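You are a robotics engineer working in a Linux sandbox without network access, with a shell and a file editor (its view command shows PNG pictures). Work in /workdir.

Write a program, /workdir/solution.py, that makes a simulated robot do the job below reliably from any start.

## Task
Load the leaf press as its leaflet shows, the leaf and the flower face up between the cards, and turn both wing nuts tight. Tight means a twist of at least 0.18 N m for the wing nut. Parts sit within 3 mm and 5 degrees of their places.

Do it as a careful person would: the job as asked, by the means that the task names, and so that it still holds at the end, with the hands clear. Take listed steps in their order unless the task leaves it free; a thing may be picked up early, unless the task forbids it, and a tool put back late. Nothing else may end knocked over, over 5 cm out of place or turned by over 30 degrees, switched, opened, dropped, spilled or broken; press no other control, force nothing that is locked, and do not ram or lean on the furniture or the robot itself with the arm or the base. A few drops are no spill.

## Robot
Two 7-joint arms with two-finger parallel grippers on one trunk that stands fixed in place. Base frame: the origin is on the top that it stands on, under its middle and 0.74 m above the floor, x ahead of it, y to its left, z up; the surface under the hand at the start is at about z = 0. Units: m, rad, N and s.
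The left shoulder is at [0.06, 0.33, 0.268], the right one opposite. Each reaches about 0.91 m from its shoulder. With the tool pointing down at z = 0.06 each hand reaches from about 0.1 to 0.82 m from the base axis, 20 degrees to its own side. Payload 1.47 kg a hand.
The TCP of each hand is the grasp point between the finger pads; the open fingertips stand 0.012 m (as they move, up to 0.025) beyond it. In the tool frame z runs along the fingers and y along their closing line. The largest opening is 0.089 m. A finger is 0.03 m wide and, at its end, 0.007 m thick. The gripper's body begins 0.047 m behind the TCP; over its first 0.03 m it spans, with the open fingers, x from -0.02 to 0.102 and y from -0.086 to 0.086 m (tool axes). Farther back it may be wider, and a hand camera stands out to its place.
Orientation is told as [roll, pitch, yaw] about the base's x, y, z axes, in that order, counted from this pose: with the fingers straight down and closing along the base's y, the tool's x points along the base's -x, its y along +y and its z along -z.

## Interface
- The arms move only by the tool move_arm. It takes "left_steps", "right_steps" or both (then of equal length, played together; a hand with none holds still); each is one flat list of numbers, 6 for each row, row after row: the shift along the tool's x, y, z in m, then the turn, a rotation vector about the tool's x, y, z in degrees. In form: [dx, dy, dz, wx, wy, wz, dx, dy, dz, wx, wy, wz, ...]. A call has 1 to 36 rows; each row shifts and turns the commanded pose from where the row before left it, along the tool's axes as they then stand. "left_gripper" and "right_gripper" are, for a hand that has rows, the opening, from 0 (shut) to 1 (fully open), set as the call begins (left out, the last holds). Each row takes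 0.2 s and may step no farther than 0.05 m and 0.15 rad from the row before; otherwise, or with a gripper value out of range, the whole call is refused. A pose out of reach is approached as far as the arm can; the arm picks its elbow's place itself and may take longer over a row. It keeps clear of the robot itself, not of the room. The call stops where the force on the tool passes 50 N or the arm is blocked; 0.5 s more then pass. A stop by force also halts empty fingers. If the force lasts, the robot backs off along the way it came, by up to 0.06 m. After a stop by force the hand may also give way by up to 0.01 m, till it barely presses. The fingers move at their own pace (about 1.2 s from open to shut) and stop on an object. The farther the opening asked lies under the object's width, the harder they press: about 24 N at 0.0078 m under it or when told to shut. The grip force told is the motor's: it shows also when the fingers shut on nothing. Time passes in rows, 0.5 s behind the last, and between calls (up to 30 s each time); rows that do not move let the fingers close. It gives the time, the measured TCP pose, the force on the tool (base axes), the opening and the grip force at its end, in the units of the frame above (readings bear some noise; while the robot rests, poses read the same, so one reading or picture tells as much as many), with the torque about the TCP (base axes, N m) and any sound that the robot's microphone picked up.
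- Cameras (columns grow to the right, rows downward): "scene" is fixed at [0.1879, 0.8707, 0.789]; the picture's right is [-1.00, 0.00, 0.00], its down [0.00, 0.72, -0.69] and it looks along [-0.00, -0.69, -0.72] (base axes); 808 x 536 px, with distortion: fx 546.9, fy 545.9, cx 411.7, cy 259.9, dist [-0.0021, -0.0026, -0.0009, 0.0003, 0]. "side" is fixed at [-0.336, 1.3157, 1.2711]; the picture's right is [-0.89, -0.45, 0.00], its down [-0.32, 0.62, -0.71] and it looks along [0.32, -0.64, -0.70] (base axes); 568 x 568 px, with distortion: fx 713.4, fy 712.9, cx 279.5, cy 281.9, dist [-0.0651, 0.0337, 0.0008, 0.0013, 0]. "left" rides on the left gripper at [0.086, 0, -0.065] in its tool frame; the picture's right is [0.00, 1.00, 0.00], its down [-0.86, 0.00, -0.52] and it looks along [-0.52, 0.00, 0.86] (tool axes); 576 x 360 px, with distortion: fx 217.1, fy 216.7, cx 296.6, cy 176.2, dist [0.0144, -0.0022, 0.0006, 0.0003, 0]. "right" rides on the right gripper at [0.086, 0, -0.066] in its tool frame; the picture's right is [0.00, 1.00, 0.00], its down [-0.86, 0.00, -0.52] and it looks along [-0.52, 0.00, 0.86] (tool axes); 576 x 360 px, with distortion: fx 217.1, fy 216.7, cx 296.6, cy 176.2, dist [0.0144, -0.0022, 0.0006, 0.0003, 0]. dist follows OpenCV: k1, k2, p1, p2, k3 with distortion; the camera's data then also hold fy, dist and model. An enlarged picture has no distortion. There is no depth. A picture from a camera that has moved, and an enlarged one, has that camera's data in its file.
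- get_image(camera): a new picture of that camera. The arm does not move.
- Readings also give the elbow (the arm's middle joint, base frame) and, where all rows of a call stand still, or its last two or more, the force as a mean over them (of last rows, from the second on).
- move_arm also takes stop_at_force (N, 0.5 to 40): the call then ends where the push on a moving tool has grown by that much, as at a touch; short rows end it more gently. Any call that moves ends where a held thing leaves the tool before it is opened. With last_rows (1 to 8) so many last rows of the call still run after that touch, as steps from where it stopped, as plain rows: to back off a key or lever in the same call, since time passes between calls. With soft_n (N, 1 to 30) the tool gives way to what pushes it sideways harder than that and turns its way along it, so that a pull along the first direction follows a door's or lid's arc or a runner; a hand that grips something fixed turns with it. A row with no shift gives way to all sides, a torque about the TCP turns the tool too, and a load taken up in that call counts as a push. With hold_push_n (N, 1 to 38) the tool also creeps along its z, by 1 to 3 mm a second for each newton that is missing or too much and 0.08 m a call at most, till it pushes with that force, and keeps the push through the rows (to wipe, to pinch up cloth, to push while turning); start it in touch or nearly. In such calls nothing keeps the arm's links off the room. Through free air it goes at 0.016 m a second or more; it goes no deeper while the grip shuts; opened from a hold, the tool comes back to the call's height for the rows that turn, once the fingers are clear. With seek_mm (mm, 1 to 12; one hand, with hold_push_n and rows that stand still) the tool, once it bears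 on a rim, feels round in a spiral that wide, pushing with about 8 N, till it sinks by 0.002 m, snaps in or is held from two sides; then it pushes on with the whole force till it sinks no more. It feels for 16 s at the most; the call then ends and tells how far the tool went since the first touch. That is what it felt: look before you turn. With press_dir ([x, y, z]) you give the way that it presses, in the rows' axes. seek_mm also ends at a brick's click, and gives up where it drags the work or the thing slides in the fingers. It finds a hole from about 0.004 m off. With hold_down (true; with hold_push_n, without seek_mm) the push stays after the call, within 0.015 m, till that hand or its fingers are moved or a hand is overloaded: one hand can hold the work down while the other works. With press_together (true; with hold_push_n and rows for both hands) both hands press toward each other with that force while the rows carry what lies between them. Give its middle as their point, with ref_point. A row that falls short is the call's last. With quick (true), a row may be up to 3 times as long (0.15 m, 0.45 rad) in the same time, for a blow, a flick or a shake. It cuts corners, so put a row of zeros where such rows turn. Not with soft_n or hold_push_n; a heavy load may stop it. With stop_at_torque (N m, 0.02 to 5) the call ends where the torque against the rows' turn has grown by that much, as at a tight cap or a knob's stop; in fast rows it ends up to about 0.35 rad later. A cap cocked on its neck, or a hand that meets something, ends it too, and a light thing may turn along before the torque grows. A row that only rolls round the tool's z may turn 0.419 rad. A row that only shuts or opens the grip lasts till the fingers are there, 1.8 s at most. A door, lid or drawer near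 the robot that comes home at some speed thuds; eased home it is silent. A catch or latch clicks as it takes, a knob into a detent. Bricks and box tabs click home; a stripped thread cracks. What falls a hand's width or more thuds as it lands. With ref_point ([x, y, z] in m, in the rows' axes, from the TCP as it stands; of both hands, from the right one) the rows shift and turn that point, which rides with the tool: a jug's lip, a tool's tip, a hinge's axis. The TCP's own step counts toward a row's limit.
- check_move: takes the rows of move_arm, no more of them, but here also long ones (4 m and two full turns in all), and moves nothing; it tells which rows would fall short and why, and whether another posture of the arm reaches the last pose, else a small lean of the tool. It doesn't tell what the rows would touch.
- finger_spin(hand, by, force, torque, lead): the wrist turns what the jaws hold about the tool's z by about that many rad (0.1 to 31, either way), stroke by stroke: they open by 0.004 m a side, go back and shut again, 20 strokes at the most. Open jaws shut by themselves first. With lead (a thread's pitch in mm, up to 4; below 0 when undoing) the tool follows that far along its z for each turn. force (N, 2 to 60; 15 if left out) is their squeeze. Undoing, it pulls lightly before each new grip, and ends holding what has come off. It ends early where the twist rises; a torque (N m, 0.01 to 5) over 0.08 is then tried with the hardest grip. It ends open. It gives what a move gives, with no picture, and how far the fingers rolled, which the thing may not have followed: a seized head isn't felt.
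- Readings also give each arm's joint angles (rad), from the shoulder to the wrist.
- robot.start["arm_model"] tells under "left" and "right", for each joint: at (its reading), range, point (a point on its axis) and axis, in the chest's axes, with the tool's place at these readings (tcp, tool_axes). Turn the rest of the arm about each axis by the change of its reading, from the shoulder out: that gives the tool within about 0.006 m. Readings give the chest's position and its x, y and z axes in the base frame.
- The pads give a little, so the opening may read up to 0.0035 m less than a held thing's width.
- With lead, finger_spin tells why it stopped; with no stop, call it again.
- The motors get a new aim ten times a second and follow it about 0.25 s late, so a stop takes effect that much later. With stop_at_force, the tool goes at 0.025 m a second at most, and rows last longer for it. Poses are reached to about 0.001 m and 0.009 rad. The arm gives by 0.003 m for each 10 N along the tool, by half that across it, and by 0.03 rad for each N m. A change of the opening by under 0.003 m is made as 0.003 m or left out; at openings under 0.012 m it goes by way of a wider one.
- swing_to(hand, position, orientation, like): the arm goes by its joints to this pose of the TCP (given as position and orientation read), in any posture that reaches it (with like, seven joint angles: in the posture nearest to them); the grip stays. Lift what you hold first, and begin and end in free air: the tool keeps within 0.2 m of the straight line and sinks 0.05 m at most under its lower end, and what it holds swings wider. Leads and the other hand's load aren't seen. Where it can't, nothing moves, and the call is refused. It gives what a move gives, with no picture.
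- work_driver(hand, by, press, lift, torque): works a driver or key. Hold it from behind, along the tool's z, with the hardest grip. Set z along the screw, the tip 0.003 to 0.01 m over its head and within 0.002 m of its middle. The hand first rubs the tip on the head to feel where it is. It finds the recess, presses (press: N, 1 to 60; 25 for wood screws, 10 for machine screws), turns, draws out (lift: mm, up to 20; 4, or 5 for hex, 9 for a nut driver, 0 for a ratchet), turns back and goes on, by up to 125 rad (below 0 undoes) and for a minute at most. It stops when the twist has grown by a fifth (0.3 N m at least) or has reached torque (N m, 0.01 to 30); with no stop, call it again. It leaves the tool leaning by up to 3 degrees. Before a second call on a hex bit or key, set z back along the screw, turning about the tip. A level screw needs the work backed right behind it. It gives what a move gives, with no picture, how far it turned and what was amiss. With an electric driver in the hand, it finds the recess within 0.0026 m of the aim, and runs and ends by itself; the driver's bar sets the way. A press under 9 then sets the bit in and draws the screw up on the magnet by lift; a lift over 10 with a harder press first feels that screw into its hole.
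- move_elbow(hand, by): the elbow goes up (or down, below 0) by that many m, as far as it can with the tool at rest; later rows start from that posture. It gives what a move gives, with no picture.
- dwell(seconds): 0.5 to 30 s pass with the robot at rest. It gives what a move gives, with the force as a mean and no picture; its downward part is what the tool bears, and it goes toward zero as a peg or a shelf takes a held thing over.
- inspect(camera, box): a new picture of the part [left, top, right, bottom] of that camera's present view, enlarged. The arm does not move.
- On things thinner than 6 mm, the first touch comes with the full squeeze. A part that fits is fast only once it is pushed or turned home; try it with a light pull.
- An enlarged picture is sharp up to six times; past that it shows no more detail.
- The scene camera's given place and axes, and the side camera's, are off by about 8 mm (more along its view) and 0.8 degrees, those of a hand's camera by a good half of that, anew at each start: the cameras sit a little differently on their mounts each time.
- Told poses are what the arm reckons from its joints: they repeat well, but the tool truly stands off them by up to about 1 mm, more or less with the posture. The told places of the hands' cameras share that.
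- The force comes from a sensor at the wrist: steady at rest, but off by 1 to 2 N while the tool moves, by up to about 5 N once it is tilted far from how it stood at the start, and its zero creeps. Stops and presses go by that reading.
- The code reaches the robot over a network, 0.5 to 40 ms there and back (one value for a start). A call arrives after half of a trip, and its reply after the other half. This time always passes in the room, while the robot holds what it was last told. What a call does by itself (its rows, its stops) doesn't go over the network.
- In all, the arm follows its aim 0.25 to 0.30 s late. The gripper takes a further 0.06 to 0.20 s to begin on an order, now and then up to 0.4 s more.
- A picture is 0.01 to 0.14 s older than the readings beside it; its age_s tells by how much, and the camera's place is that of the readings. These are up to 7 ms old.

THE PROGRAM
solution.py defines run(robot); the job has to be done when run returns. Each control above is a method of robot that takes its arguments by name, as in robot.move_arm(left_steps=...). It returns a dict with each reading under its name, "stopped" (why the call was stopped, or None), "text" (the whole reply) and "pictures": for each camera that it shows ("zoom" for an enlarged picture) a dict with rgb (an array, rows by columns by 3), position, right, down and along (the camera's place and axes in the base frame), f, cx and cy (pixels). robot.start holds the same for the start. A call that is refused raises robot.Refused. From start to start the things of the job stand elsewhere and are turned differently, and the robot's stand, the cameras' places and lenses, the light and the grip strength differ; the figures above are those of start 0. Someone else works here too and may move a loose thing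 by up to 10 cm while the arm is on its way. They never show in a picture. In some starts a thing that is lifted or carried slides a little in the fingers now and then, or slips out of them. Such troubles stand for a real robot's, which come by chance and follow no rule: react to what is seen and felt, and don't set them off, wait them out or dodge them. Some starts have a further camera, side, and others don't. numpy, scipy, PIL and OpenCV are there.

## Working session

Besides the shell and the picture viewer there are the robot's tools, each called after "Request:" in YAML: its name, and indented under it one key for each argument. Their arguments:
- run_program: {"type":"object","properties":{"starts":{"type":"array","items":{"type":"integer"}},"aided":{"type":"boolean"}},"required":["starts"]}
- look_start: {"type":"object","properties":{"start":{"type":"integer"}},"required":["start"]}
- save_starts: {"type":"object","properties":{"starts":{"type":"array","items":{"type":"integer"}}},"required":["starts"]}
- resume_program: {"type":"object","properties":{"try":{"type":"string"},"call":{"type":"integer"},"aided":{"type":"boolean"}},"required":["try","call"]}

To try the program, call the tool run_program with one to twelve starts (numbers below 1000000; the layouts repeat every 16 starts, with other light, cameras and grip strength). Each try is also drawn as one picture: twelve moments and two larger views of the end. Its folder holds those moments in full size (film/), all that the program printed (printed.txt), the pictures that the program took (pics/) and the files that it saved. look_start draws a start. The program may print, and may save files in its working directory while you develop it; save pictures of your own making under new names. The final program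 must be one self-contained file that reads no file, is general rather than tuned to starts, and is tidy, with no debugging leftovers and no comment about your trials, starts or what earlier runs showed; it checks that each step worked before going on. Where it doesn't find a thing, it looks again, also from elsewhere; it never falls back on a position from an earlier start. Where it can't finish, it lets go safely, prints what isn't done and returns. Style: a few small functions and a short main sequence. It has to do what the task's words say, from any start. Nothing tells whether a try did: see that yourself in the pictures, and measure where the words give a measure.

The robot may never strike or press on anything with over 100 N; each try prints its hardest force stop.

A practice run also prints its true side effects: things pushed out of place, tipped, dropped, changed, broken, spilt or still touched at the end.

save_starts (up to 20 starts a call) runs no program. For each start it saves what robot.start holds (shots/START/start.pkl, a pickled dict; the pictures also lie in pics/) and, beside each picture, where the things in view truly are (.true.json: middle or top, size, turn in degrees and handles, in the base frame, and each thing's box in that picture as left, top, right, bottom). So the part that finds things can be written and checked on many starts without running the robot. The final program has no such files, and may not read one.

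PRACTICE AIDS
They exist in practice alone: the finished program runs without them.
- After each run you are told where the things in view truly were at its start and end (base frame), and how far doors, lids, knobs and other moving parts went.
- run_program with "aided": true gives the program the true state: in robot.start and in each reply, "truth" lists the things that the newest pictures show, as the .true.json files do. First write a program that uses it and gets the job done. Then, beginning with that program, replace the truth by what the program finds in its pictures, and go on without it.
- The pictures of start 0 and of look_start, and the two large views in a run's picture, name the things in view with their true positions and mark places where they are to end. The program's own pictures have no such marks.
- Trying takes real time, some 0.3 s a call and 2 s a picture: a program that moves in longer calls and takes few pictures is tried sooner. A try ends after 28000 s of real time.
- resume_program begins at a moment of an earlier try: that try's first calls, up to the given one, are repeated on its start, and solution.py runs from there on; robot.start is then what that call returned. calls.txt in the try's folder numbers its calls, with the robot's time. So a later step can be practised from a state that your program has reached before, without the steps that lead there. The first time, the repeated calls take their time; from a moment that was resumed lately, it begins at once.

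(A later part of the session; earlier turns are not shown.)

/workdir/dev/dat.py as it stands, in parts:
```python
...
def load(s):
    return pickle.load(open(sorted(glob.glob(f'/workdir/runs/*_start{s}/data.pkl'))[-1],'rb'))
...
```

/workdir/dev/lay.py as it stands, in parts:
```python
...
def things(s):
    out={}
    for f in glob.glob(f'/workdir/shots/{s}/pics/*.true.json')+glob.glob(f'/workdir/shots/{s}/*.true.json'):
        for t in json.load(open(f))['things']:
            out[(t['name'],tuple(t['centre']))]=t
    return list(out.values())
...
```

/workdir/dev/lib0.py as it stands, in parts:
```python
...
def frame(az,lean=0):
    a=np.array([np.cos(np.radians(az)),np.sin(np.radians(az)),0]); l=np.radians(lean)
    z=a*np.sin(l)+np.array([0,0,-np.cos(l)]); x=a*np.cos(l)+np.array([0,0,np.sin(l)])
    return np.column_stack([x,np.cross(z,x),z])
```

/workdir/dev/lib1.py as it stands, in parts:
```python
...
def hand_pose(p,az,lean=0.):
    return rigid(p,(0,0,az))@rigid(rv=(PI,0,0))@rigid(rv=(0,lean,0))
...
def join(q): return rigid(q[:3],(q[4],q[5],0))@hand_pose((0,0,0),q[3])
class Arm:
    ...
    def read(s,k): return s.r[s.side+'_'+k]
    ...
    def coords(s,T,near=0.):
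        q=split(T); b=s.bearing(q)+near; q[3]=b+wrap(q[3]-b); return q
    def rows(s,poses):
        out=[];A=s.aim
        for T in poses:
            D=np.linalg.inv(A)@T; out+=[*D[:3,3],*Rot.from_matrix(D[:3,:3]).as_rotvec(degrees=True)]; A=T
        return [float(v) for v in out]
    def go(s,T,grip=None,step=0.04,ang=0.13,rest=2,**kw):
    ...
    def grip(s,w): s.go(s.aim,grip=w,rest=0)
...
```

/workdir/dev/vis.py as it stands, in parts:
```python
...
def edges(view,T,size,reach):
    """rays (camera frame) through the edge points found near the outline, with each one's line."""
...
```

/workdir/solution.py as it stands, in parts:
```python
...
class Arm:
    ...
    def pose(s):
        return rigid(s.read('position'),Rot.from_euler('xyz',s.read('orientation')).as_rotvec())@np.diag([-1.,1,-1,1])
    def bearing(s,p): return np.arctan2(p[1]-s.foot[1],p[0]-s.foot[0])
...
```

```bash
cd /workdir; cat dev/lib1.py > solution.py; cat >> solution.py <<'E'
import re
def run(robot):
    L,R=Arm(robot,'left'),Arm(robot,'right')
    for a in (L,R):
        T=a.aim.copy(); T[2,3]=0.35; a.go(T); a.go(hand_pose([0.285,a.sign*0.72,0.35],a.sign*1.0))
    def scan(a,foot,b,z,az):
        u=np.array([np.cos(b),np.sin(b)]); rs=np.arange(0.2,0.05,-0.0075)
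        q0=a.coords(a.aim,a.sign*a.read('joint angles')[6]); q1=a.coords(hand_pose([*(foot+0.27*u),z],az))
        P=[join(q0+(q1-q0)*(i+1)/4) for i in range(4)]+[hand_pose([*(foot+r*u),z],az) for r in rs]
        t=robot.check_move(**{a.side+'_steps':a.rows(P)})['text']
        m=re.search(r'row (\d+)',t)
        if not m: return 'ok'
        i=int(m.group(1))-5
        why=re.search(r'row \d+: ([^;]*)',t)
        return ('%.0f'%(rs[i]*1e3+7.5) if i>=0 else 'pre')+(why.group(1)[-9:].replace(' ','_') if why else '?')
    a=L; a.go(hand_pose([0.3,0.06,0.2],0))
    for z in (0.04,0.085,0.15):
        for b in (0,-0.8):
            print('pole',z,b,[scan(L,np.zeros(2),b,z,b+d) for d in (0,1.57,-1.57,-2.6)])
    H=lambda x,y,z,az:hand_pose([x,y,z],np.radians(az))
    a.go(H(0.216,0.057,0.1,2)); a.go(H(0.216,0.057,0.025,2)); a.grip(0.066); print(a.read('grip_width'),a.read('gripper_force'),a.read('contact_force'))
    a.go(H(0.216,0.057,0.045,2)); a.r=robot.dwell(seconds=1); print(a.read('contact_force'))
    a.go(H(0.28,0.09,0.045,-35)); a.go(H(0.28,0.09,0.0255,-35)); a.grip(0.089); a.go(H(0.28,0.09,0.2,-35))
E
```

```text
(no output)
```

Request:
run_program:
  starts: [0]
  aided: true

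```text
start 0: the program ran to its end; ended at 33 s after 38 calls; force stops 0; side effects: none; picture: runs/015_start0/film.png
truly, at the start (base frame, m): press base middle [0.216, 0.057, 0.027], turned 2.0 degrees; corrugated card middle [0.33, 0.353, 0.016], turned 20.0 degrees; leaf blotter middle [0.254, -0.208, 0.016], turned -21.0 degrees; corrugated card middle [0.3, 0.433, 0.016], turned 20.0 degrees; flower blotter middle [0.359, 0.272, 0.016], turned 20.0 degrees; corrugated card middle [0.285, -0.127, 0.016], turned -21.0 degrees; top board middle [0.176, 0.526, 0.018], turned 174.0 degrees; wing nut middle [0.423, 0.137, 0.007], turned -157.0 degrees; wing nut middle [0.378, 0.027, 0.007], turned -50.0 degrees; leaf press leaflet middle [0.608, 0.136, 0.133], turned -94.0 degrees; long slatted rest middle [0.315, 0.393, 0.007], turned -70.0 degrees; short slatted rest middle [0.269, -0.167, 0.007], turned -111.0 degrees; mesh screen middle [0.357, 0.761, 0.06], turned 0.0 degrees; mesh screen middle [0.357, 0.797, 0.06], turned 0.0 degrees
truly, at the end (base frame, m): press base middle [0.279, 0.091, 0.03], turned -35.0 degrees; corrugated card middle [0.33, 0.353, 0.016], turned 20.0 degrees; leaf blotter middle [0.254, -0.208, 0.016], turned -21.0 degrees; corrugated card middle [0.3, 0.433, 0.016], turned 20.0 degrees; flower blotter middle [0.359, 0.272, 0.016], turned 20.0 degrees; corrugated card middle [0.285, -0.127, 0.016], turned -21.0 degrees; top board middle [0.176, 0.526, 0.018], turned 174.0 degrees; wing nut middle [0.423, 0.137, 0.007], turned -157.0 degrees; wing nut middle [0.377, 0.028, 0.007], turned -49.0 degrees; flower brew flagon middle [0.377, -0.805, 0.068], turned -90.0 degrees; short slatted rest middle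 [0.269, -0.167, 0.007], turned -111.0 degrees; leaf press leaflet middle [0.608, 0.136, 0.133], turned -94.0 degrees; long slatted rest middle [0.315, 0.393, 0.007], turned -70.0 degrees; red airlock middle [0.417, -0.552, 0.051], turned -90.0 degrees; airlock block middle [0.417, -0.59, 0.017], turned -90.0 degrees; airlock leaflet middle [0.621, -0.59, 0.133], turned -90.0 degrees
pole 0.04 0 ["72ot's_body", "110ot's_body", "110ot's_body", "80ot's_body"]
pole 0.04 -0.8 ["72ot's_body", "117ot's_body", "117ot's_body", "80ot's_body"]
pole 0.085 0 ["57ot's_body", "95ot's_body", "95ot's_body", 'ok']
pole 0.085 -0.8 ['preother_arm', "95ot's_body", "95ot's_body", "72ot's_body"]
pole 0.15 0 ['ok', "72ot's_body", "72ot's_body", 'ok']
pole 0.15 -0.8 ['preother_arm', 'preother_arm', 'preother_arm', '208other_arm']
0.0721 19.3 [0.1, -0.3, 0.2]
[0.1, 0.0, -2.0]
```

```bash
mkdir -p /workdir/dev/src; cd /workdir/dev/src; cat > a_base.py <<'E'
"""Load the leaf press (card, leaf, card, flower, card, top board) and turn both wing nuts tight.

Everything is found with the hand cameras. Poses are 4 x 4 matrices in the base frame. A slab's frame lies
in the middle of its top face with x along it; a nut's lies in its bottom face with x along its wings.
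"""
from collections import Counter
from dataclasses import dataclass
from itertools import product

import cv2
import numpy as np
from numpy.linalg import inv, norm
from scipy.optimize import least_squares, minimize
from scipy.spatial.transform import Rotation

PI = np.pi
ORDER = ("card", "leaf", "card", "flower", "card", "board")
SIZE = {"base": (0.21, 0.072, 0.015), "board": (0.2, 0.056, 0.012), "card": (0.2, 0.056, 0.004),
        "leaf": (0.2, 0.056, 0.003), "flower": (0.2, 0.056, 0.003)}
REST_TOP = 0.014
STUD_X, STUD_TOP, STUD_TIP_RADIUS = 0.086, 0.054, 0.002
HUB_RADIUS, HUB_HEIGHT, NUT_HEIGHT, NUT_SPAN, WING_THICKNESS = 0.007, 0.009, 0.018, 0.033, 0.003
WING_OUTLINE = np.array([(6.5, 2.8), (13, 5), (16.5, 11.3), (16, 15.8), (12.7, 17.8), (9.5, 16.2), (5.8, 9.3)]) / 1000
FULL_OPENING = 0.089
LANE_X = 0.29  # between the arms' columns and the leaflet a hand can turn with its load
CARRY_HEIGHT, LOOK_HEIGHT, SURVEY_HEIGHT = 0.1, 0.15, 0.33
TRIES = 8


class Mishap(Exception):
    """A step did not go as expected; look again and retry."""


class Unfinished(Exception):
    """The job cannot be finished."""


@dataclass(eq=False)
class Thing:
    kind: str
    pose: np.ndarray


# ---------------------------------------------------------------- geometry

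def wrap(angle):
    return (angle + PI) % (2 * PI) - PI


def rigid(shift=(0, 0, 0), turn=(0, 0, 0)):
    pose = np.eye(4)
    pose[:3, :3], pose[:3, 3] = Rotation.from_rotvec(turn).as_matrix(), shift
    return pose


def flat(x, y, z, yaw=0.0):
    return rigid((x, y, z), (0, 0, yaw))


def yaw_of(pose):
    return np.arctan2(pose[1, 0], pose[0, 0])


def apply(pose, points):
    return np.asarray(points) @ pose[:3, :3].T + pose[:3, 3]


def apart(a, b):
    """Distance between two poses, seen from above."""
    return norm(a[:2, 3] - b[:2, 3])


def facing(pose, direction):
    """The pose, turned end for end if need be so that its x points rather along the direction."""
    return pose if pose[:3, 0] @ direction >= 0 else pose @ flat(0, 0, 0, PI)


def hand(x, y, z, azimuth=0.0, lean=0.0):
    """A hand pointing down with its camera toward the azimuth; leaning raises the camera."""
    return flat(x, y, z, azimuth) @ rigid(turn=(PI, 0, 0)) @ rigid(turn=(0, lean, 0))


def split(pose):
    """A hand's pose as x, y, z, azimuth and tilt about the base's x and y."""
    axis = np.cross((0, 0, -1), pose[:3, 2])
    tilt = axis * np.arctan2(norm(axis), -pose[2, 2]) / max(norm(axis), 1e-12)
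    return np.r_[pose[:3, 3], yaw_of(rigid(turn=-tilt) @ pose), tilt[:2]]


def join(q):
    return rigid(q[:3], (q[4], q[5], 0)) @ hand(0, 0, 0, q[3])


def between(waypoints, step, turn):
    """Poses along the waypoints (as from split), at most a step and a turn apart."""
    poses = []
    for a, b in zip(waypoints, waypoints[1:]):
        count = int(np.ceil(max(norm((b - a)[:3]) / step, norm((b - a)[3:]) / turn)))
        poses += [join(a + (b - a) * (i + 1) / count) for i in range(count)]
    return poses


def fingertip(opening):
    """How far the fingertips stand beyond the TCP."""
    return np.interp(opening, (0, 0.014, 0.033, 0.056, 0.07, 0.089), (0.0244, 0.0253, 0.0245, 0.0218, 0.0187, 0.012))


def hand_points(opening):
    """Points that fill the fingers, knuckles, body, camera and wrist, in the tool frame."""
    gap, tip, knuckle = opening / 2, fingertip(opening), 0.055 + 0.35 * opening
    boxes = [((-0.015, 0.015), (gap, gap + 0.007), (tip - 0.007, tip)),
             ((-0.015, 0.015), (gap, gap + 0.015), (-0.02, tip - 0.007)),
             ((-0.015, 0.015), (0, knuckle), (-0.08, -0.04)),
             ((-0.037, 0.037), (0, 0.052), (-0.185, -0.047)),
             ((0.03, 0.108), (0, 0.022), (-0.1, -0.06)),
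             ((-0.057, -0.035), (0, 0.025), (-0.12, -0.082)),
             ((-0.05, 0.05), (0, 0.05), (-0.3, -0.185))]
    half = np.vstack([list(product(*[np.linspace(*span, 3) for span in box])) for box in boxes])
    return np.vstack([half, half * (1, -1, 1)])


E
cat > b_vision.py <<'E'
# ---------------------------------------------------------------- vision

def camera_pose(picture):
    pose = np.eye(4)
    pose[:3] = np.column_stack([picture[key] for key in ("right", "down", "along", "position")])
    return pose


class View:
    """An undistorted picture from a hand camera, with the hand's pose."""

    def __init__(self, picture, arm):
        self.rgb = picture["rgb"].astype(np.float32)
        self.focal, self.centre = picture["f"], np.array([picture["cx"], picture["cy"]])
        self.arm, self.tool = arm, arm.pose()

    @property
    def camera(self):
        return self.tool @ self.arm.mount

    def colours(self, points):
        """The colours at a grid of points, NaN outside the picture."""
        seen = apply(inv(self.camera), points)
        pixels = self.focal * seen[..., :2] / np.maximum(seen[..., 2:], 1e-3) + self.centre
        return cv2.remap(self.rgb, pixels.astype(np.float32), None, cv2.INTER_LINEAR, borderValue=(np.nan,) * 3)

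    def patch(self, pose, xs, ys):
        """The pose's x-y plane as seen from straight above."""
        x, y = np.meshgrid(xs, ys, indexing="ij")
        return self.colours(apply(pose, np.dstack([x, y, 0 * x])))

    def onto(self, points, height):
        """Where the lines of sight through the points meet a level."""
        eye = self.camera[:3, 3]
        rays = np.asarray(points) - eye
        return eye + rays * (height - eye[2]) / rays[..., 2:]


def inflow(patch, soft):
    """Summed over a shape, this tells along how much of its outline it is brighter than its surroundings."""
    gx, gy = np.gradient(cv2.GaussianBlur(np.log(patch.sum(-1) + 30), None, 1.4))
    size = np.sqrt(gx * gx + gy * gy + soft * soft)
    return -np.gradient(np.nan_to_num(gx / size), axis=0) - np.gradient(np.nan_to_num(gy / size), axis=1)


def summed(flow, inside):
    """The flow summed over a shape at every place; inside is the depth within the shape in pixels."""
    return cv2.filter2D(flow, -1, np.clip(inside + 0.5, 0, 1).astype(np.float32), borderType=cv2.BORDER_CONSTANT)


def outlines(view, size, around, reach, least):
    """(score, pose) of the bright rectangles of this size near a place, best first."""
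    cell = 0.0025
    axis = np.arange(-reach - 0.12, reach + 0.12, cell)
    flow = inflow(view.patch(flat(*around), axis, axis), 0.025)
    x, y = np.mgrid[-46:47, -46:47]
    yaws = np.arange(0, PI, PI / 60)
    scores = np.array([summed(flow, np.minimum(size[0] / 2 / cell - abs(x * np.cos(a) + y * np.sin(a)),
                                               size[1] / 2 / cell - abs(y * np.cos(a) - x * np.sin(a))))
                       for a in yaws]) * cell / (2 * size[0] + 2 * size[1])
    best = scores.max(0)
    peaks = np.argwhere((best > least) & (best == cv2.dilate(best, np.ones((17, 17)))))
    found = [(best[i, j], flat(*around) @ flat(axis[i], axis[j], 0, yaws[scores[:, i, j].argmax()]))
             for i, j in peaks if max(abs(axis[i]), abs(axis[j])) <= reach]
    return sorted(found, key=lambda item: -item[0])


def classify(view, pose):
    """A layer's kind by its face, and its pose with x toward the leaf's tip or the flower's head."""
    xs = np.linspace(-0.07, 0.07, 57)
    face = view.patch(pose, xs, np.linspace(-0.022, 0.022, 23))
    if np.isnan(face).mean() > 0.4:
        return Thing("unknown", pose)
    rim, middle = np.nanmedian(face[:, [0, 1, -2, -1]], (0, 1)), np.nanmedian(face[:, 9:14], (0, 1))
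    ink = (norm(face - rim, axis=2) > 0.25 * rim.mean()).mean(1)
    if rim[2] > rim[0]:
        kind = "flower"
    elif middle[1] > middle[0]:
        kind = "leaf"
    elif rim[2] > 0.8 * rim[0]:
        kind = "unknown"
    else:
        kind = "board" if middle.sum() < 0.86 * rim.sum() else "card"
    return Thing(kind, pose if ink @ xs >= 0 else pose @ flat(0, 0, 0, PI))


def covers(thing, pose, margin):
    """Whether the pose's middle lies over the slab."""
    return bool(np.all(abs(apply(inv(thing.pose), pose[:3, 3])[:2]) < np.array(SIZE[thing.kind][:2]) / 2 + margin))


def find_slabs(views):
    """The base and the layers in pictures taken from high up."""
    found = []
    for view, (kind, height) in product(views, (("base", 0.015), ("card", 0.017), ("card", 0.045))):
        for score, pose in outlines(view, SIZE[kind], (0.3, view.tool[1, 3], height), 0.3, 0.7):
            thing = classify(view, pose)
            if kind == "base":
                thing.kind = "base" if thing.kind == "card" else "unknown"
            if thing.kind != "unknown":
                found.append((score - 0.05 * abs(pose[1, 3] - view.tool[1, 3]) - 2 * height, thing))
    slabs = []
    for _, thing in sorted(found, key=lambda item: -item[0]):
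        if not any(covers(other, thing.pose, 0.005) and abs(other.pose[:3, 0] @ thing.pose[:3, 0]) > 0.97
                   for other in slabs):
            slabs.append(thing)
    return slabs


def edge_rays(view, pose, size, reach, bright):
    """Lines of sight (camera frame) to the edges near a slab's outline, each with the side (nx, ny, distance)
    that it belongs to, and the number of places searched. Sides whose flank faces the camera are left out."""
    eye = apply(inv(pose), view.camera[:3, 3])
    offsets = np.arange(-reach, reach + 1e-6, 0.0002)
    rays, sides, searched = [np.zeros((0, 3))], [], 0
    for axis, sign in product((0, 1), (1, -1)):
        half = size[axis] / 2
        if sign * eye[axis] > half + 0.1 * eye[2]:
            continue
        points = np.zeros((40 if axis else 16, len(offsets), 3))
        points[..., axis] = sign * (half + offsets)
        points[..., 1 - axis] = np.linspace(-1, 1, len(points))[:, None] * (size[1 - axis] / 2 - 0.004)
        slope = np.gradient(cv2.GaussianBlur(view.colours(apply(pose, points)), (9, 1), 1.5), axis=1)
        slope = -slope.sum(2) if bright else abs(slope).sum(2)
        seen = ~np.isnan(slope).any(1)
        slope, points = slope[seen], points[seen]
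        peak, top = slope.argmax(1), slope.max(1)
        weight = np.maximum(slope - top[:, None] / 2, 0) * (abs(np.arange(len(offsets)) - peak[:, None]) < 8)
        good = (top > 1.5) & (peak > 1) & (peak < len(offsets) - 2)
        hits = (points * weight[..., None]).sum(1)[good] / weight.sum(1)[good, None]
        rays.append(apply(inv(view.camera) @ pose, hits))
        sides += [(sign * (axis == 0), sign * (axis == 1), half)] * len(hits)
        searched += seen.sum()
    return np.vstack(rays), np.array(sides).reshape(-1, 3), searched


def misfit(camera, pose, rays, sides):
    """How far, in mm, each line of sight passes from its side of the slab."""
    camera = inv(pose) @ camera
    rays = rays @ camera[:3, :3].T
    hits = camera[:2, 3] - rays[:, :2] * camera[2, 3] / rays[:, 2:]
    return ((hits * sides[:, :2]).sum(1) - sides[:, 2]) * 1000


def nudged(pose, change):
    """The pose shifted by three numbers in mm and turned by three in hundredths of a radian."""
    return pose @ rigid(change[:3] / 1000, change[3:] / 100)


def fit_slab(view, pose, size, free, reaches, bright=True):
    """Fit a slab's outline to the picture's edges. Gives the share of the outline that matches, and the pose."""
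    free = np.array(free)
    for reach in reaches:
        rays, sides, searched = edge_rays(view, pose, size, reach, bright)
        result = least_squares(lambda x: np.r_[misfit(view.camera, nudged(pose, x * free), rays, sides), x / 30],
                               np.zeros(6), loss="cauchy", f_scale=reach * 150, max_nfev=30)
        pose = nudged(pose, result.x * free)
    return (abs(result.fun[:-6]) < 0.6).sum() / max(searched, 40), pose


def fit_lying(view, thing):
    """The exact pose of a slab that lies, perhaps aslant, about where it is thought to."""
    size = SIZE[thing.kind]
    for _, rough in outlines(view, size, thing.pose[:3, 3], 0.035, 0.5)[:1]:
        rough, fits = facing(rough, thing.pose[:3, 0]), []
        for roll, pitch in ((0, 0), (0, 0.12), (0, -0.12), (0.2, 0), (-0.2, 0), (0, 0.25), (0, -0.25)):
            fits.append(fit_slab(view, rough @ rigid(turn=(roll, pitch, 0)), size, [1] * 6, (0.012, 0.006, 0.003, 0.002)))
            if fits[-1][0] > 0.92:
                break
        match, pose = max(fits, key=lambda item: item[0])
        if pose[2, 2] > np.cos(0.04):
            match, pose = fit_slab(view, flat(*pose[:3, 3], yaw_of(pose)), size, (1, 1, 1, 0, 1, 1), (0.003, 0.002))
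        log('lying',thing.kind,match,pose[:3,3],np.degrees(yaw_of(pose)),np.degrees(pose[2,:2]))
        if match > 0.7 and classify(view, pose).kind == thing.kind.replace("base", "card"):
            return pose
    raise Mishap(f"the {thing.kind} is not where it was")


def find_stud(view, point, reach):
    """The middle of a stud's bright flat tip near a point, or None."""
    cell = 0.0001
    axis = np.arange(-reach - 0.003, reach + 0.003, cell)
    flow = inflow(view.patch(flat(point[0], point[1], STUD_TOP), axis, axis), 0.015)
    x, y = np.mgrid[-22:23, -22:23]
    score = summed(flow, STUD_TIP_RADIUS / cell - np.hypot(x, y)) * cell / (2 * PI * STUD_TIP_RADIUS)
    i, j = np.unravel_index(score.argmax(), score.shape)
    log('stud',score[i,j],axis[i]*1e3,axis[j]*1e3)
    return np.array([point[0] + axis[i], point[1] + axis[j], STUD_TOP]) if score[i, j] > 0.6 else None


def solve_mount(views, slab):
    """The camera's true place on its hand, from several views of a slab that lies flat at a known height."""
    seen = []
    for view in views:
        for _, rough in outlines(view, SIZE[slab.kind], slab.pose[:3, 3], 0.035, 0.6)[:1]:
            _, pose = fit_slab(view, facing(rough, slab.pose[:3, 0]), SIZE[slab.kind], [1] * 6, (0.008, 0.004, 0.002))
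            seen.append((view.camera, *edge_rays(view, pose, SIZE[slab.kind], 0.002, True)[:2]))

    def errors(x):
        pose = slab.pose @ flat(x[6] / 1000, x[7] / 1000, 0, x[8] / 100)
        return np.concatenate([misfit(nudged(camera, x[:6]), pose, *edges) for camera, *edges in seen] + [x / 20])

    result = least_squares(errors, np.zeros(9), loss="cauchy", f_scale=0.5)
    log('mount',result.x,np.percentile(abs(result.fun),[50,85]),len(seen))
    if len(seen) < len(views) or np.percentile(abs(result.fun), 85) > 0.7:
        raise Mishap("the views of the card do not agree")
    return nudged(views[0].arm.mount, result.x[:6])


def find_leaflets(views):
    """Points along the front foot of the white leaflets that stand at the back of the table."""
    xs, ys, points = np.arange(0.3, 0.56, 0.004), np.arange(-0.14, 0.141, 0.004), []
    for view in views:
        patch = view.patch(flat(0, view.tool[1, 3], 0), xs, ys).min(2)
        table = np.nanmedian(view.rgb.min(2))
        white = cv2.morphologyEx((patch > 2.2 * table).astype(np.uint8), cv2.MORPH_OPEN, np.ones((2, 9)))
        _, labels = cv2.connectedComponents(white | np.isnan(patch) | (xs[:, None] > 0.55))
        standing = (labels == labels[-1, 0]) & (white > 0)
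        points += [(xs[column.argmax()], view.tool[1, 3] + y) for column, y in zip(standing.T, ys) if column.any()]
    return np.array(points + [(0.53, y) for y in np.arange(-0.4, 0.41, 0.02)])


def brassiness(patch):
    """From 0 to 1, how surely each place is brass rather than wood."""
    warmth = (patch[..., 0] - patch[..., 2]) / (patch[..., 0] + patch[..., 2] + 20)
    return np.nan_to_num(np.clip((warmth - np.nanmedian(warmth) - 0.09) / 0.1, 0, 1))


def find_nuts(views, press, press_top):
    """Small brass things in pictures taken from high up, on the table or on the press."""
    axis, found = np.arange(-0.3, 0.3, 0.0015), []
    for view in views:
        middle = flat(0.3, view.tool[1, 3], HUB_RADIUS)
        patch = view.patch(middle, axis, axis)
        brass = (brassiness(patch) > 0.8) & (patch[..., 0] > 1.2 * np.nanmedian(patch[..., 0]))
        blobs = cv2.morphologyEx(brass.astype(np.uint8), cv2.MORPH_CLOSE, np.ones((3, 3)))
        _, _, stats, centres = cv2.connectedComponentsWithStats(blobs)
        for (*_, wide, high, area), (j, i) in zip(stats[1:], centres[1:]):
            if 25 < area < 230 and 10 < max(wide, high) < 32:
                point = apply(middle, (axis[int(i)], axis[int(j)], 0))
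                raised = flat(*view.onto(point, press_top + HUB_RADIUS))
                found.append((abs(axis[int(j)]), raised if covers(press, raised, 0) else flat(*point)))
    nuts = []
    for _, pose in sorted(found, key=lambda item: item[0]):
        if all(apart(pose, nut.pose) > 0.022 for nut in nuts):
            nuts.append(Thing("nut", pose))
    return nuts


def nut_pieces():
    """The nut as three convex sets of points: the hub and the two wings."""
    turns = np.linspace(0, 2 * PI, 20, endpoint=False)
    hub = [(HUB_RADIUS * np.cos(a), HUB_RADIUS * np.sin(a), z) for a in turns for z in (0, HUB_HEIGHT)]
    wing = np.array([(r, y * WING_THICKNESS / 2, z) for r, z in WING_OUTLINE for y in (-1, 1)])
    return np.array(hub), wing, wing * (-1, 1, 1)


def fit_nut(view, nut):
    """The exact pose of a nut, upright or on its side, from its outline seen from above."""
    cell, place = 0.0003, nut.pose[:3, 3]
    axis = np.arange(-0.042, 0.042, cell)
    brass = brassiness(view.patch(flat(*place), axis, axis))
    shapes, _ = cv2.findContours(cv2.morphologyEx((brass > 0.5).astype(np.uint8), cv2.MORPH_CLOSE, np.ones((5, 5))),
                                 cv2.RETR_EXTERNAL, cv2.CHAIN_APPROX_NONE)
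    shapes = [shape for shape in shapes if cv2.contourArea(shape) * cell ** 2 > 90e-6]
    if not shapes:
        raise Mishap("the nut is not where it was")
    shape = min(shapes, key=lambda shape: norm(shape.mean((0, 1)) - len(axis) / 2))
    mask = cv2.drawContours(np.zeros_like(brass), [shape], 0, 1, cv2.FILLED)
    mask, spots, pieces = cv2.GaussianBlur(mask, None, 1.5), axis[np.argwhere(mask)], nut_pieces()
    span = np.linalg.eigh(np.cov(spots.T))[1][:, 1]

    def mismatch(pose):
        drawn = np.zeros_like(mask)
        for piece in pieces:
            pixels = (view.onto(apply(pose, piece), place[2])[:, 1::-1] - place[1::-1] - axis[0]) / cell
            cv2.fillConvexPoly(drawn, cv2.convexHull(np.round(pixels * 16).astype(np.int32)), 1, shift=4)
        return ((cv2.GaussianBlur(drawn, None, 1.5) - mask) ** 2).sum() / mask.sum()

    fits = []
    for tip, rise in ((0, 0.006), (PI / 2, 0.008), (-PI / 2, 0.008)):
        middle = flat(*(place + (*spots.mean(0), 0)), np.arctan2(span[1], span[0]))
        body = rigid(turn=(tip, 0, 0)) @ flat(0, 0, -rise)

        def placed(x):
            return middle @ flat(x[0] / 1000, x[1] / 1000, x[2] / 300, x[3] / 20) @ body

        result = minimize(lambda x: mismatch(placed(x)), np.zeros(4), method="Nelder-Mead",
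                          options={"initial_simplex": np.vstack([np.zeros(4), np.eye(4)]), "xatol": 0.05, "fatol": 1e-3})
        fits.append((result.fun, placed(result.x)))
    error, pose = min(fits, key=lambda item: item[0])
    log('nut',[f[0] for f in fits],pose[:3,3],np.degrees(yaw_of(pose)),pose[:3,2])
    if error > 0.3:
        raise Mishap("that is no wing nut")
    return pose


E
cat > c_arm.py <<'E'
# ---------------------------------------------------------------- arms

class Arm:
    """One arm with its hand camera. It keeps track of the commanded pose, so that goals can be given as poses."""

    def __init__(self, robot, side):
        self.robot, self.side, self.state = robot, side, robot.start
        self.sign = 1 if side == "left" else -1
        self.foot = np.array(robot.start["arm_model"][side]["point"][0][:2])
        self.lens = robot.start["pictures"][side]
        self.aim = self.pose()
        self.mount = inv(self.aim) @ camera_pose(self.lens)
        self.lane_span = (-0.6, 0.6)
        self.calibrated = self.parked = False
        self.taken_from = None

    def read(self, name):
        return self.state[f"{self.side}_{name}"]

    def pose(self):
        turn = Rotation.from_euler("xyz", self.read("orientation")).as_rotvec()
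        return rigid(self.read("position"), turn) @ np.diag([-1.0, 1, -1, 1])

    def bearing(self, point):
        return np.arctan2(point[1] - self.foot[1], point[0] - self.foot[0])

    def radius(self, pose):
        return norm(pose[:2, 3] - self.foot)

    def twist(self, pose):
        """About how far the wrist is turned from the middle of its range at this pose."""
        q = split(pose)
        return wrap(q[3] - self.bearing(q))

    def unwound(self, pose, twist=0.0):
        """The pose as from split, with the azimuth counted the way the wrist turns."""
        q = split(pose)
        q[3] = self.bearing(q) + twist + wrap(self.twist(pose) - twist)
        return q

    def here(self):
        return self.unwound(self.aim, self.sign * self.read("joint angles")[6])

    def rows(self, poses):
        steps = [inv(a) @ b for a, b in zip([self.aim] + poses, poses)]
        return [float(value) for step in steps
                for value in (*step[:3, 3], *Rotation.from_matrix(step[:3, :3]).as_rotvec(degrees=True))]

    def error(self, pose):
        error = split(pose) - split(self.pose())
        error[3] = wrap(error[3])
        return error

    def resync(self, slack=1.0):
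        """Bring the tracked pose within the arm's accuracy of the measured one."""
        limit = slack * np.array([0.00055] * 3 + [0.006] * 3)
        self.aim = join(split(self.pose()) + np.clip(self.error(self.aim), -limit, limit))

    def follow(self, poses, **options):
        """Move along the poses. True if a stop asked for in the options ended the move early."""
        self.parked = False
        for first in range(0, len(poses), 36):
            part = poses[first:first + 36]
            self.state = self.robot.move_arm(**{f"{self.side}_steps": self.rows(part)}, **options)
            self.aim = part[-1]
            self.resync()
            stopped = self.state["stopped"] or ""
            note(self, options)
            if "as was asked" in stopped:
                return True
            if stopped or "out of reach" in self.state["text"]:
                raise Mishap(f"the {self.side} arm stopped short: {stopped or 'out of reach'}")
        return False

    def go(self, goal):
        self.follow(between([self.here(), self.unwound(goal)], 0.035, 0.13) + [goal] * 2)

    def settle(self, goal):
        """Go to the goal as exactly as the arm can."""
        for _ in range(4):
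            self.go(goal)
            error = abs(self.error(goal))
            if error[:3].max() < 0.0006 and error[3] < 0.005:
                break
            self.resync(0.6)

    def feel(self, shift, force=5.0, step=0.0015):
        """Shift the hand slowly, stopping at a touch. Gives the distance that is left."""
        start, goal = self.here(), rigid(shift) @ self.aim
        touched = self.follow(between([start, start + (*shift, 0, 0, 0)], step, 0.1), stop_at_force=force)
        return max(self.error(goal)[:3] @ shift / norm(shift), 0.0) if touched else 0.0

    def rise(self, by):
        self.go(flat(0, 0, by) @ self.aim)

    def grip(self, opening):
        self.follow([self.aim], **{f"{self.side}_gripper": float(min(opening / FULL_OPENING, 1))})

    def holds(self):
        return self.read("gripper_force") > 4 and self.read("grip_width") > 0.0008

    def route(self, goal, height):
        """Waypoints to the goal at a safe height; long ways and wide turns lead along the lane."""
        start, end = self.here(), self.unwound(goal)
        up, over = start.copy(), end.copy()
        up[2], over[2] = max(start[2], height), max(end[2], height)
        if norm((end - start)[:2]) < 0.1 and norm((end - start)[3:]) < 0.3:
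            return [start, up, over, end]
        lane = [np.array([LANE_X, np.clip(q[1], *self.lane_span), q[2], q[3], 0, 0]) for q in (up, over)]
        for q in lane:
            q[3] = np.clip(q[3], self.bearing(q) - 2.7, self.bearing(q) + 2.7)
        return [start, up, *lane, over, end]

    def reaches(self, goal, height=CARRY_HEIGHT):
        poses = between(self.route(goal, height), 0.15, 0.6)[-36:] or [goal]
        try:
            return "fall short" not in self.robot.check_move(**{f"{self.side}_steps": self.rows(poses)})["text"]
        except self.robot.Refused:
            return False

    def travel(self, goal, height=LOOK_HEIGHT):
        self.follow(between(self.route(goal, height), 0.035, 0.13) + [goal] * 2)
        if self.read("elbow")[2] < 0.42:
            self.state = self.robot.move_elbow(hand=self.side, by=0.2)
            self.resync()
            log('elbow',self.read('elbow'),self.read('joint angles'),self.state['text'][-200:])

    def park(self):
        if not self.parked:
            self.travel(hand(0.285, self.sign * 0.72, SURVEY_HEIGHT + 0.02, self.sign), SURVEY_HEIGHT)
            self.parked = True

    def look(self, point=None, reach=0.0):
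        """The camera's whole view, or an enlarged one of what lies within reach of a point."""
        size = np.array(self.lens["rgb"].shape[1::-1])
        box = np.r_[0, 0, size]
        if point is not None:
            seen = apply(inv(self.pose() @ self.mount), point)
            pixel = self.lens["f"] * seen[:2] / seen[2] + (self.lens["cx"], self.lens["cy"])
            half = np.minimum(max(1.2 * self.lens["f"] * reach / seen[2], 30) * np.array([1.6, 1]), size / 2)
            pixel = np.clip(pixel, half, size - half)
            box = np.r_[pixel - half, pixel + half]
        return keep(View(self.robot.inspect(camera=self.side, box=[int(value) for value in box])["pictures"]["zoom"], self))


E
cat > d_job.py <<'E'
# ---------------------------------------------------------------- the workplace

class Bench:
    """The arms and what is known of the things on the table."""

    def __init__(self, robot):
        self.arms = [Arm(robot, "left"), Arm(robot, "right")]
        self.things = []  # what lies about loose
        self.slots = []  # where layers lay on their rests
        self.press = self.leaflets = None
        self.stack = []
        self.tight = []  # the ends of the press (1, -1) whose nuts are done
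        self.tried = Counter()
        self.surveys = 0

    @property
    def stack_top(self):
        return SIZE["base"][2] + sum(SIZE[kind][2] for kind in self.stack)

    def stud(self, end):
        return apply(self.press.pose, (end * STUD_X, 0, STUD_TOP - SIZE["base"][2]))

    def loose(self, kind):
        """The things of a kind that are not yet part of the press."""
        if kind == "nut":
            def fitted(pose):
                return pose[2, 3] > 0.03 and any(apart(pose, flat(*self.stud(end))) < 0.03 for end in self.tight)
        else:
            def fitted(pose):
                return apart(pose, self.press.pose) < 0.025 and abs(pose[:3, 0] @ self.press.pose[:3, 0]) > 0.995
        return [thing for thing in self.things if thing.kind == kind and not fitted(thing.pose)]

    def use(self, arm):
        for other in self.arms:
            if other is not arm:
                other.park()

    def gaps(self, points, skip=None):
        """How far the points stay from the leaflets and from each known thing."""
        beside = abs(points[:, 1:2] - self.leaflets[:, 1]) < 0.03
        ahead = np.where(beside, self.leaflets[:, 0], 1).min(1) + 0.5 * points[:, 2] - points[:, 0]
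        gaps = [ahead.min()]
        for thing in self.things + [self.press]:
            if thing is not skip:
                local = apply(inv(thing.pose), points)
                if thing.kind == "nut":
                    local = points - nut_middle(thing.pose)
                    gaps.append(np.maximum(norm(local[:, :2], axis=1) - 0.018, local[:, 2] - 0.009).min())
                else:
                    top = STUD_TOP - SIZE["base"][2] if thing is self.press else 0
                    sideways = (abs(local[:, :2]) - np.array(SIZE[thing.kind][:2]) / 2).max(1)
                    gaps.append(np.maximum(sideways, local[:, 2] - top).min())
        return np.array(gaps)

    def crowding(self, pose, opening, skip=None):
        """A cost for how near the hand comes to other things at this pose."""
        return np.maximum(0.018 - self.gaps(apply(pose, hand_points(opening)), skip), 0).sum()

    def choose(self, options, purpose):
        """Of (cost, poses, plan) take the cheapest whose poses one arm reaches, and clear the way for that arm.
        Choices that were made before for the same purpose count as dearer."""
        ranked = []
        for (cost, poses, plan), arm in product(options, self.arms):
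            twists, radii = [abs(arm.twist(pose)) for pose in poses], np.array([arm.radius(pose) for pose in poses])
            if max(twists) < 2.85 and radii.max() < 0.71:
                key = (purpose, arm.side, *np.round(split(poses[0]) / (0.03, 0.03, 1, 0.7, 0.2, 0.2)))
                cost += 0.002 * max(twists) + 0.02 * abs(radii - 0.42).max() + 0.002 * arm.parked
                ranked.append((cost + 0.004 * self.tried[key], key, arm, poses, plan))
        for _, key, arm, poses, plan in sorted(ranked, key=lambda item: item[0])[:120]:
            self.use(arm)
            if all(arm.reaches(pose) for pose in poses):
                self.tried[key] += 1
                log('choose',purpose,arm.side,_,split(poses[0]))
                return arm, plan
        raise Mishap(f"no hand reaches to {purpose}")


def survey(bench):
    """Look over the table from high up, each time from other places, and list what lies there."""
    x, shift, lean = ((0.36, 0, 0.17), (0.4, 0.09, 0.22), (0.31, -0.07, 0.17))[bench.surveys % 3]
    bench.surveys += 1
    views = []
    for arm in bench.arms:
        bench.use(arm)
        for y in (0.05, 0.3, 0.55):
            arm.travel(hand(x, arm.sign * y + shift, SURVEY_HEIGHT - 0.02, 0, lean), SURVEY_HEIGHT - 0.02)
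            arm.grip(FULL_OPENING)
            views.append(arm.look())
    slabs = find_slabs(views)
    for arm in bench.arms:
        if not arm.calibrated:
            calibrate(bench, arm, slabs)
    slabs = find_slabs(views)
    find_press(bench, slabs)
    if bench.leaflets is None:
        bench.leaflets = find_leaflets(views)
        layers = [slab.pose for slab in slabs if slab.kind != "base"]
        bench.slots = [flat(*slab.pose[:2, 3], REST_TOP, yaw_of(slab.pose)) for slab in slabs
                       if slab.kind not in ("base", "board")]
        for arm in bench.arms:
            arm.lane_span = (min(pose[1, 3] for pose in layers) + 0.1, max(pose[1, 3] for pose in layers) - 0.1)
    bench.things = [slab for slab in slabs if slab.kind != "base"] + find_nuts(views, bench.press, bench.stack_top)
    bench.things = [thing for kind in ("card", "leaf", "flower", "board", "nut") for thing in bench.loose(kind)]
    log('survey',[(t.kind,*np.round(t.pose[:3,3]*1e3).astype(int).tolist(),int(np.degrees(yaw_of(t.pose)))) for t in bench.things+[bench.press]],bench.leaflets[bench.leaflets[:,0].argmin()])


def find_press(bench, slabs):
    """Take the bare base, or else the slab nearest to where the press stood, for the press."""
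    if bench.stack:
        slabs = sorted(slabs, key=lambda slab: apart(slab.pose, bench.press.pose))
        slabs = [slab for slab in slabs if slab.kind in ("base", bench.stack[-1])
                 and apart(slab.pose, bench.press.pose) < 0.15]
    else:
        slabs = [slab for slab in slabs if slab.kind == "base"]
    if slabs:
        pose = flat(*slabs[0].pose[:2, 3], SIZE["base"][2], yaw_of(slabs[0].pose))
        bench.press = Thing("base", facing(pose, bench.press.pose[:3, 0] if bench.stack else (1, 0, 0)))
    elif bench.press is None:
        raise Mishap("the press base was not seen")


def calibrate(bench, arm, slabs):
    """Find how the hand's camera truly sits, by looking at a card or blotter from all sides."""
    slabs = [slab for slab in slabs if slab.kind in ("card", "leaf", "flower")]
    if not slabs:
        raise Mishap("no card was seen")
    slab = min(slabs, key=lambda slab: abs(arm.radius(slab.pose) - 0.42) + 0.1 * (slab.kind != "card"))
    pose = flat(*slab.pose[:2, 3], REST_TOP + SIZE[slab.kind][2], yaw_of(slab.pose))
    bench.use(arm)
    views = []
    poses = [pose @ hand(0, 0, 0, turn) @ flat(-back, 0, -height) for turn in np.arange(4) * PI / 2
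             for back, height in (((0, 0.08), (0.01, 0.16)) if round(turn / PI * 2) % 2 == 0 else ((0.08, 0.13),))]
    for goal in sorted(poses, key=lambda goal: round(arm.twist(goal), 1)):
        if abs(arm.twist(goal)) < 2.85 and arm.reaches(goal):
            arm.travel(goal)
            views.append(arm.look(pose[:3, 3], 0.085))
    if len(views) < 3:
        raise Mishap("the card cannot be seen from enough sides")
    arm.mount, arm.calibrated = solve_mount(views, Thing(slab.kind, pose)), True


def persist(bench, what, step, *arguments):
    """Repeat a step until it reports that it is done; after a mishap let go, and look over the table again."""
    look_again = False
    for _ in range(TRIES):
        try:
            if look_again:
                let_go(bench)
                survey(bench)
            look_again = False
            if step(bench, *arguments):
                log('DONE',what,bench.arms[0].state['t'],bench.arms[1].state['t'])
                checkpoint(bench)
                return
        except Mishap as mishap:
            print(f"{what}: {mishap}")
            look_again = True
    raise Unfinished(what)


def let_go(bench):
    """Put back what a hand still holds, and lift the hands clear."""
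    for arm in bench.arms:
        origin, arm.taken_from = arm.taken_from, None
        if origin is not None and arm.holds():
            put_down(arm, origin)
        elif not arm.parked:
            if arm.read("gripper_force") > 4:
                arm.grip(arm.read("grip_width") + 0.008)
            arm.rise(max(LOOK_HEIGHT - arm.aim[2, 3], 0))


# ---------------------------------------------------------------- taking and putting

def take(arm, goal, width, spare):
    """Bring the open fingers down to the goal and close them on something of this width. They may stop short
    of the goal by the spare distance, on the table or a rest."""
    arm.grip(min(width + 0.012, FULL_OPENING))
    approach = goal[:3, 2]
    arm.go(rigid(-0.07 * approach) @ goal)
    if arm.feel(0.04 * approach, 6, 0.004):
        raise Mishap("something is in the hand's way")
    arm.settle(rigid(-0.03 * approach) @ goal)
    short = arm.feel(0.03 * approach)
    if short > spare:
        raise Mishap("the fingers came down on something")
    if short:
        arm.go(rigid(-0.0012 * approach) @ arm.aim)
    arm.grip(max(width - 0.006, 0))
    arm.follow([arm.aim])
    log('took',arm.read('grip_width'),arm.read('gripper_force'),short,arm.read('contact_force'))
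    if not arm.holds() or abs(arm.read("grip_width") - width) > 0.004:
        raise Mishap("the fingers did not close on the part")
    arm.taken_from = arm.pose()


def carry(arm, goal):
    arm.travel(goal, CARRY_HEIGHT)
    if not arm.holds():
        raise Mishap("the part slipped out")


def release(arm):
    arm.taken_from = None
    arm.grip(arm.read("grip_width") + 0.012)
    arm.rise(max(CARRY_HEIGHT - arm.aim[2, 3], 0.03))


def put_down(arm, goal):
    """Carry the load over the goal, lower it until it is there or touches, and let go."""
    carry(arm, flat(0, 0, 0.05) @ goal)
    arm.feel((0, 0, -0.05), 4)
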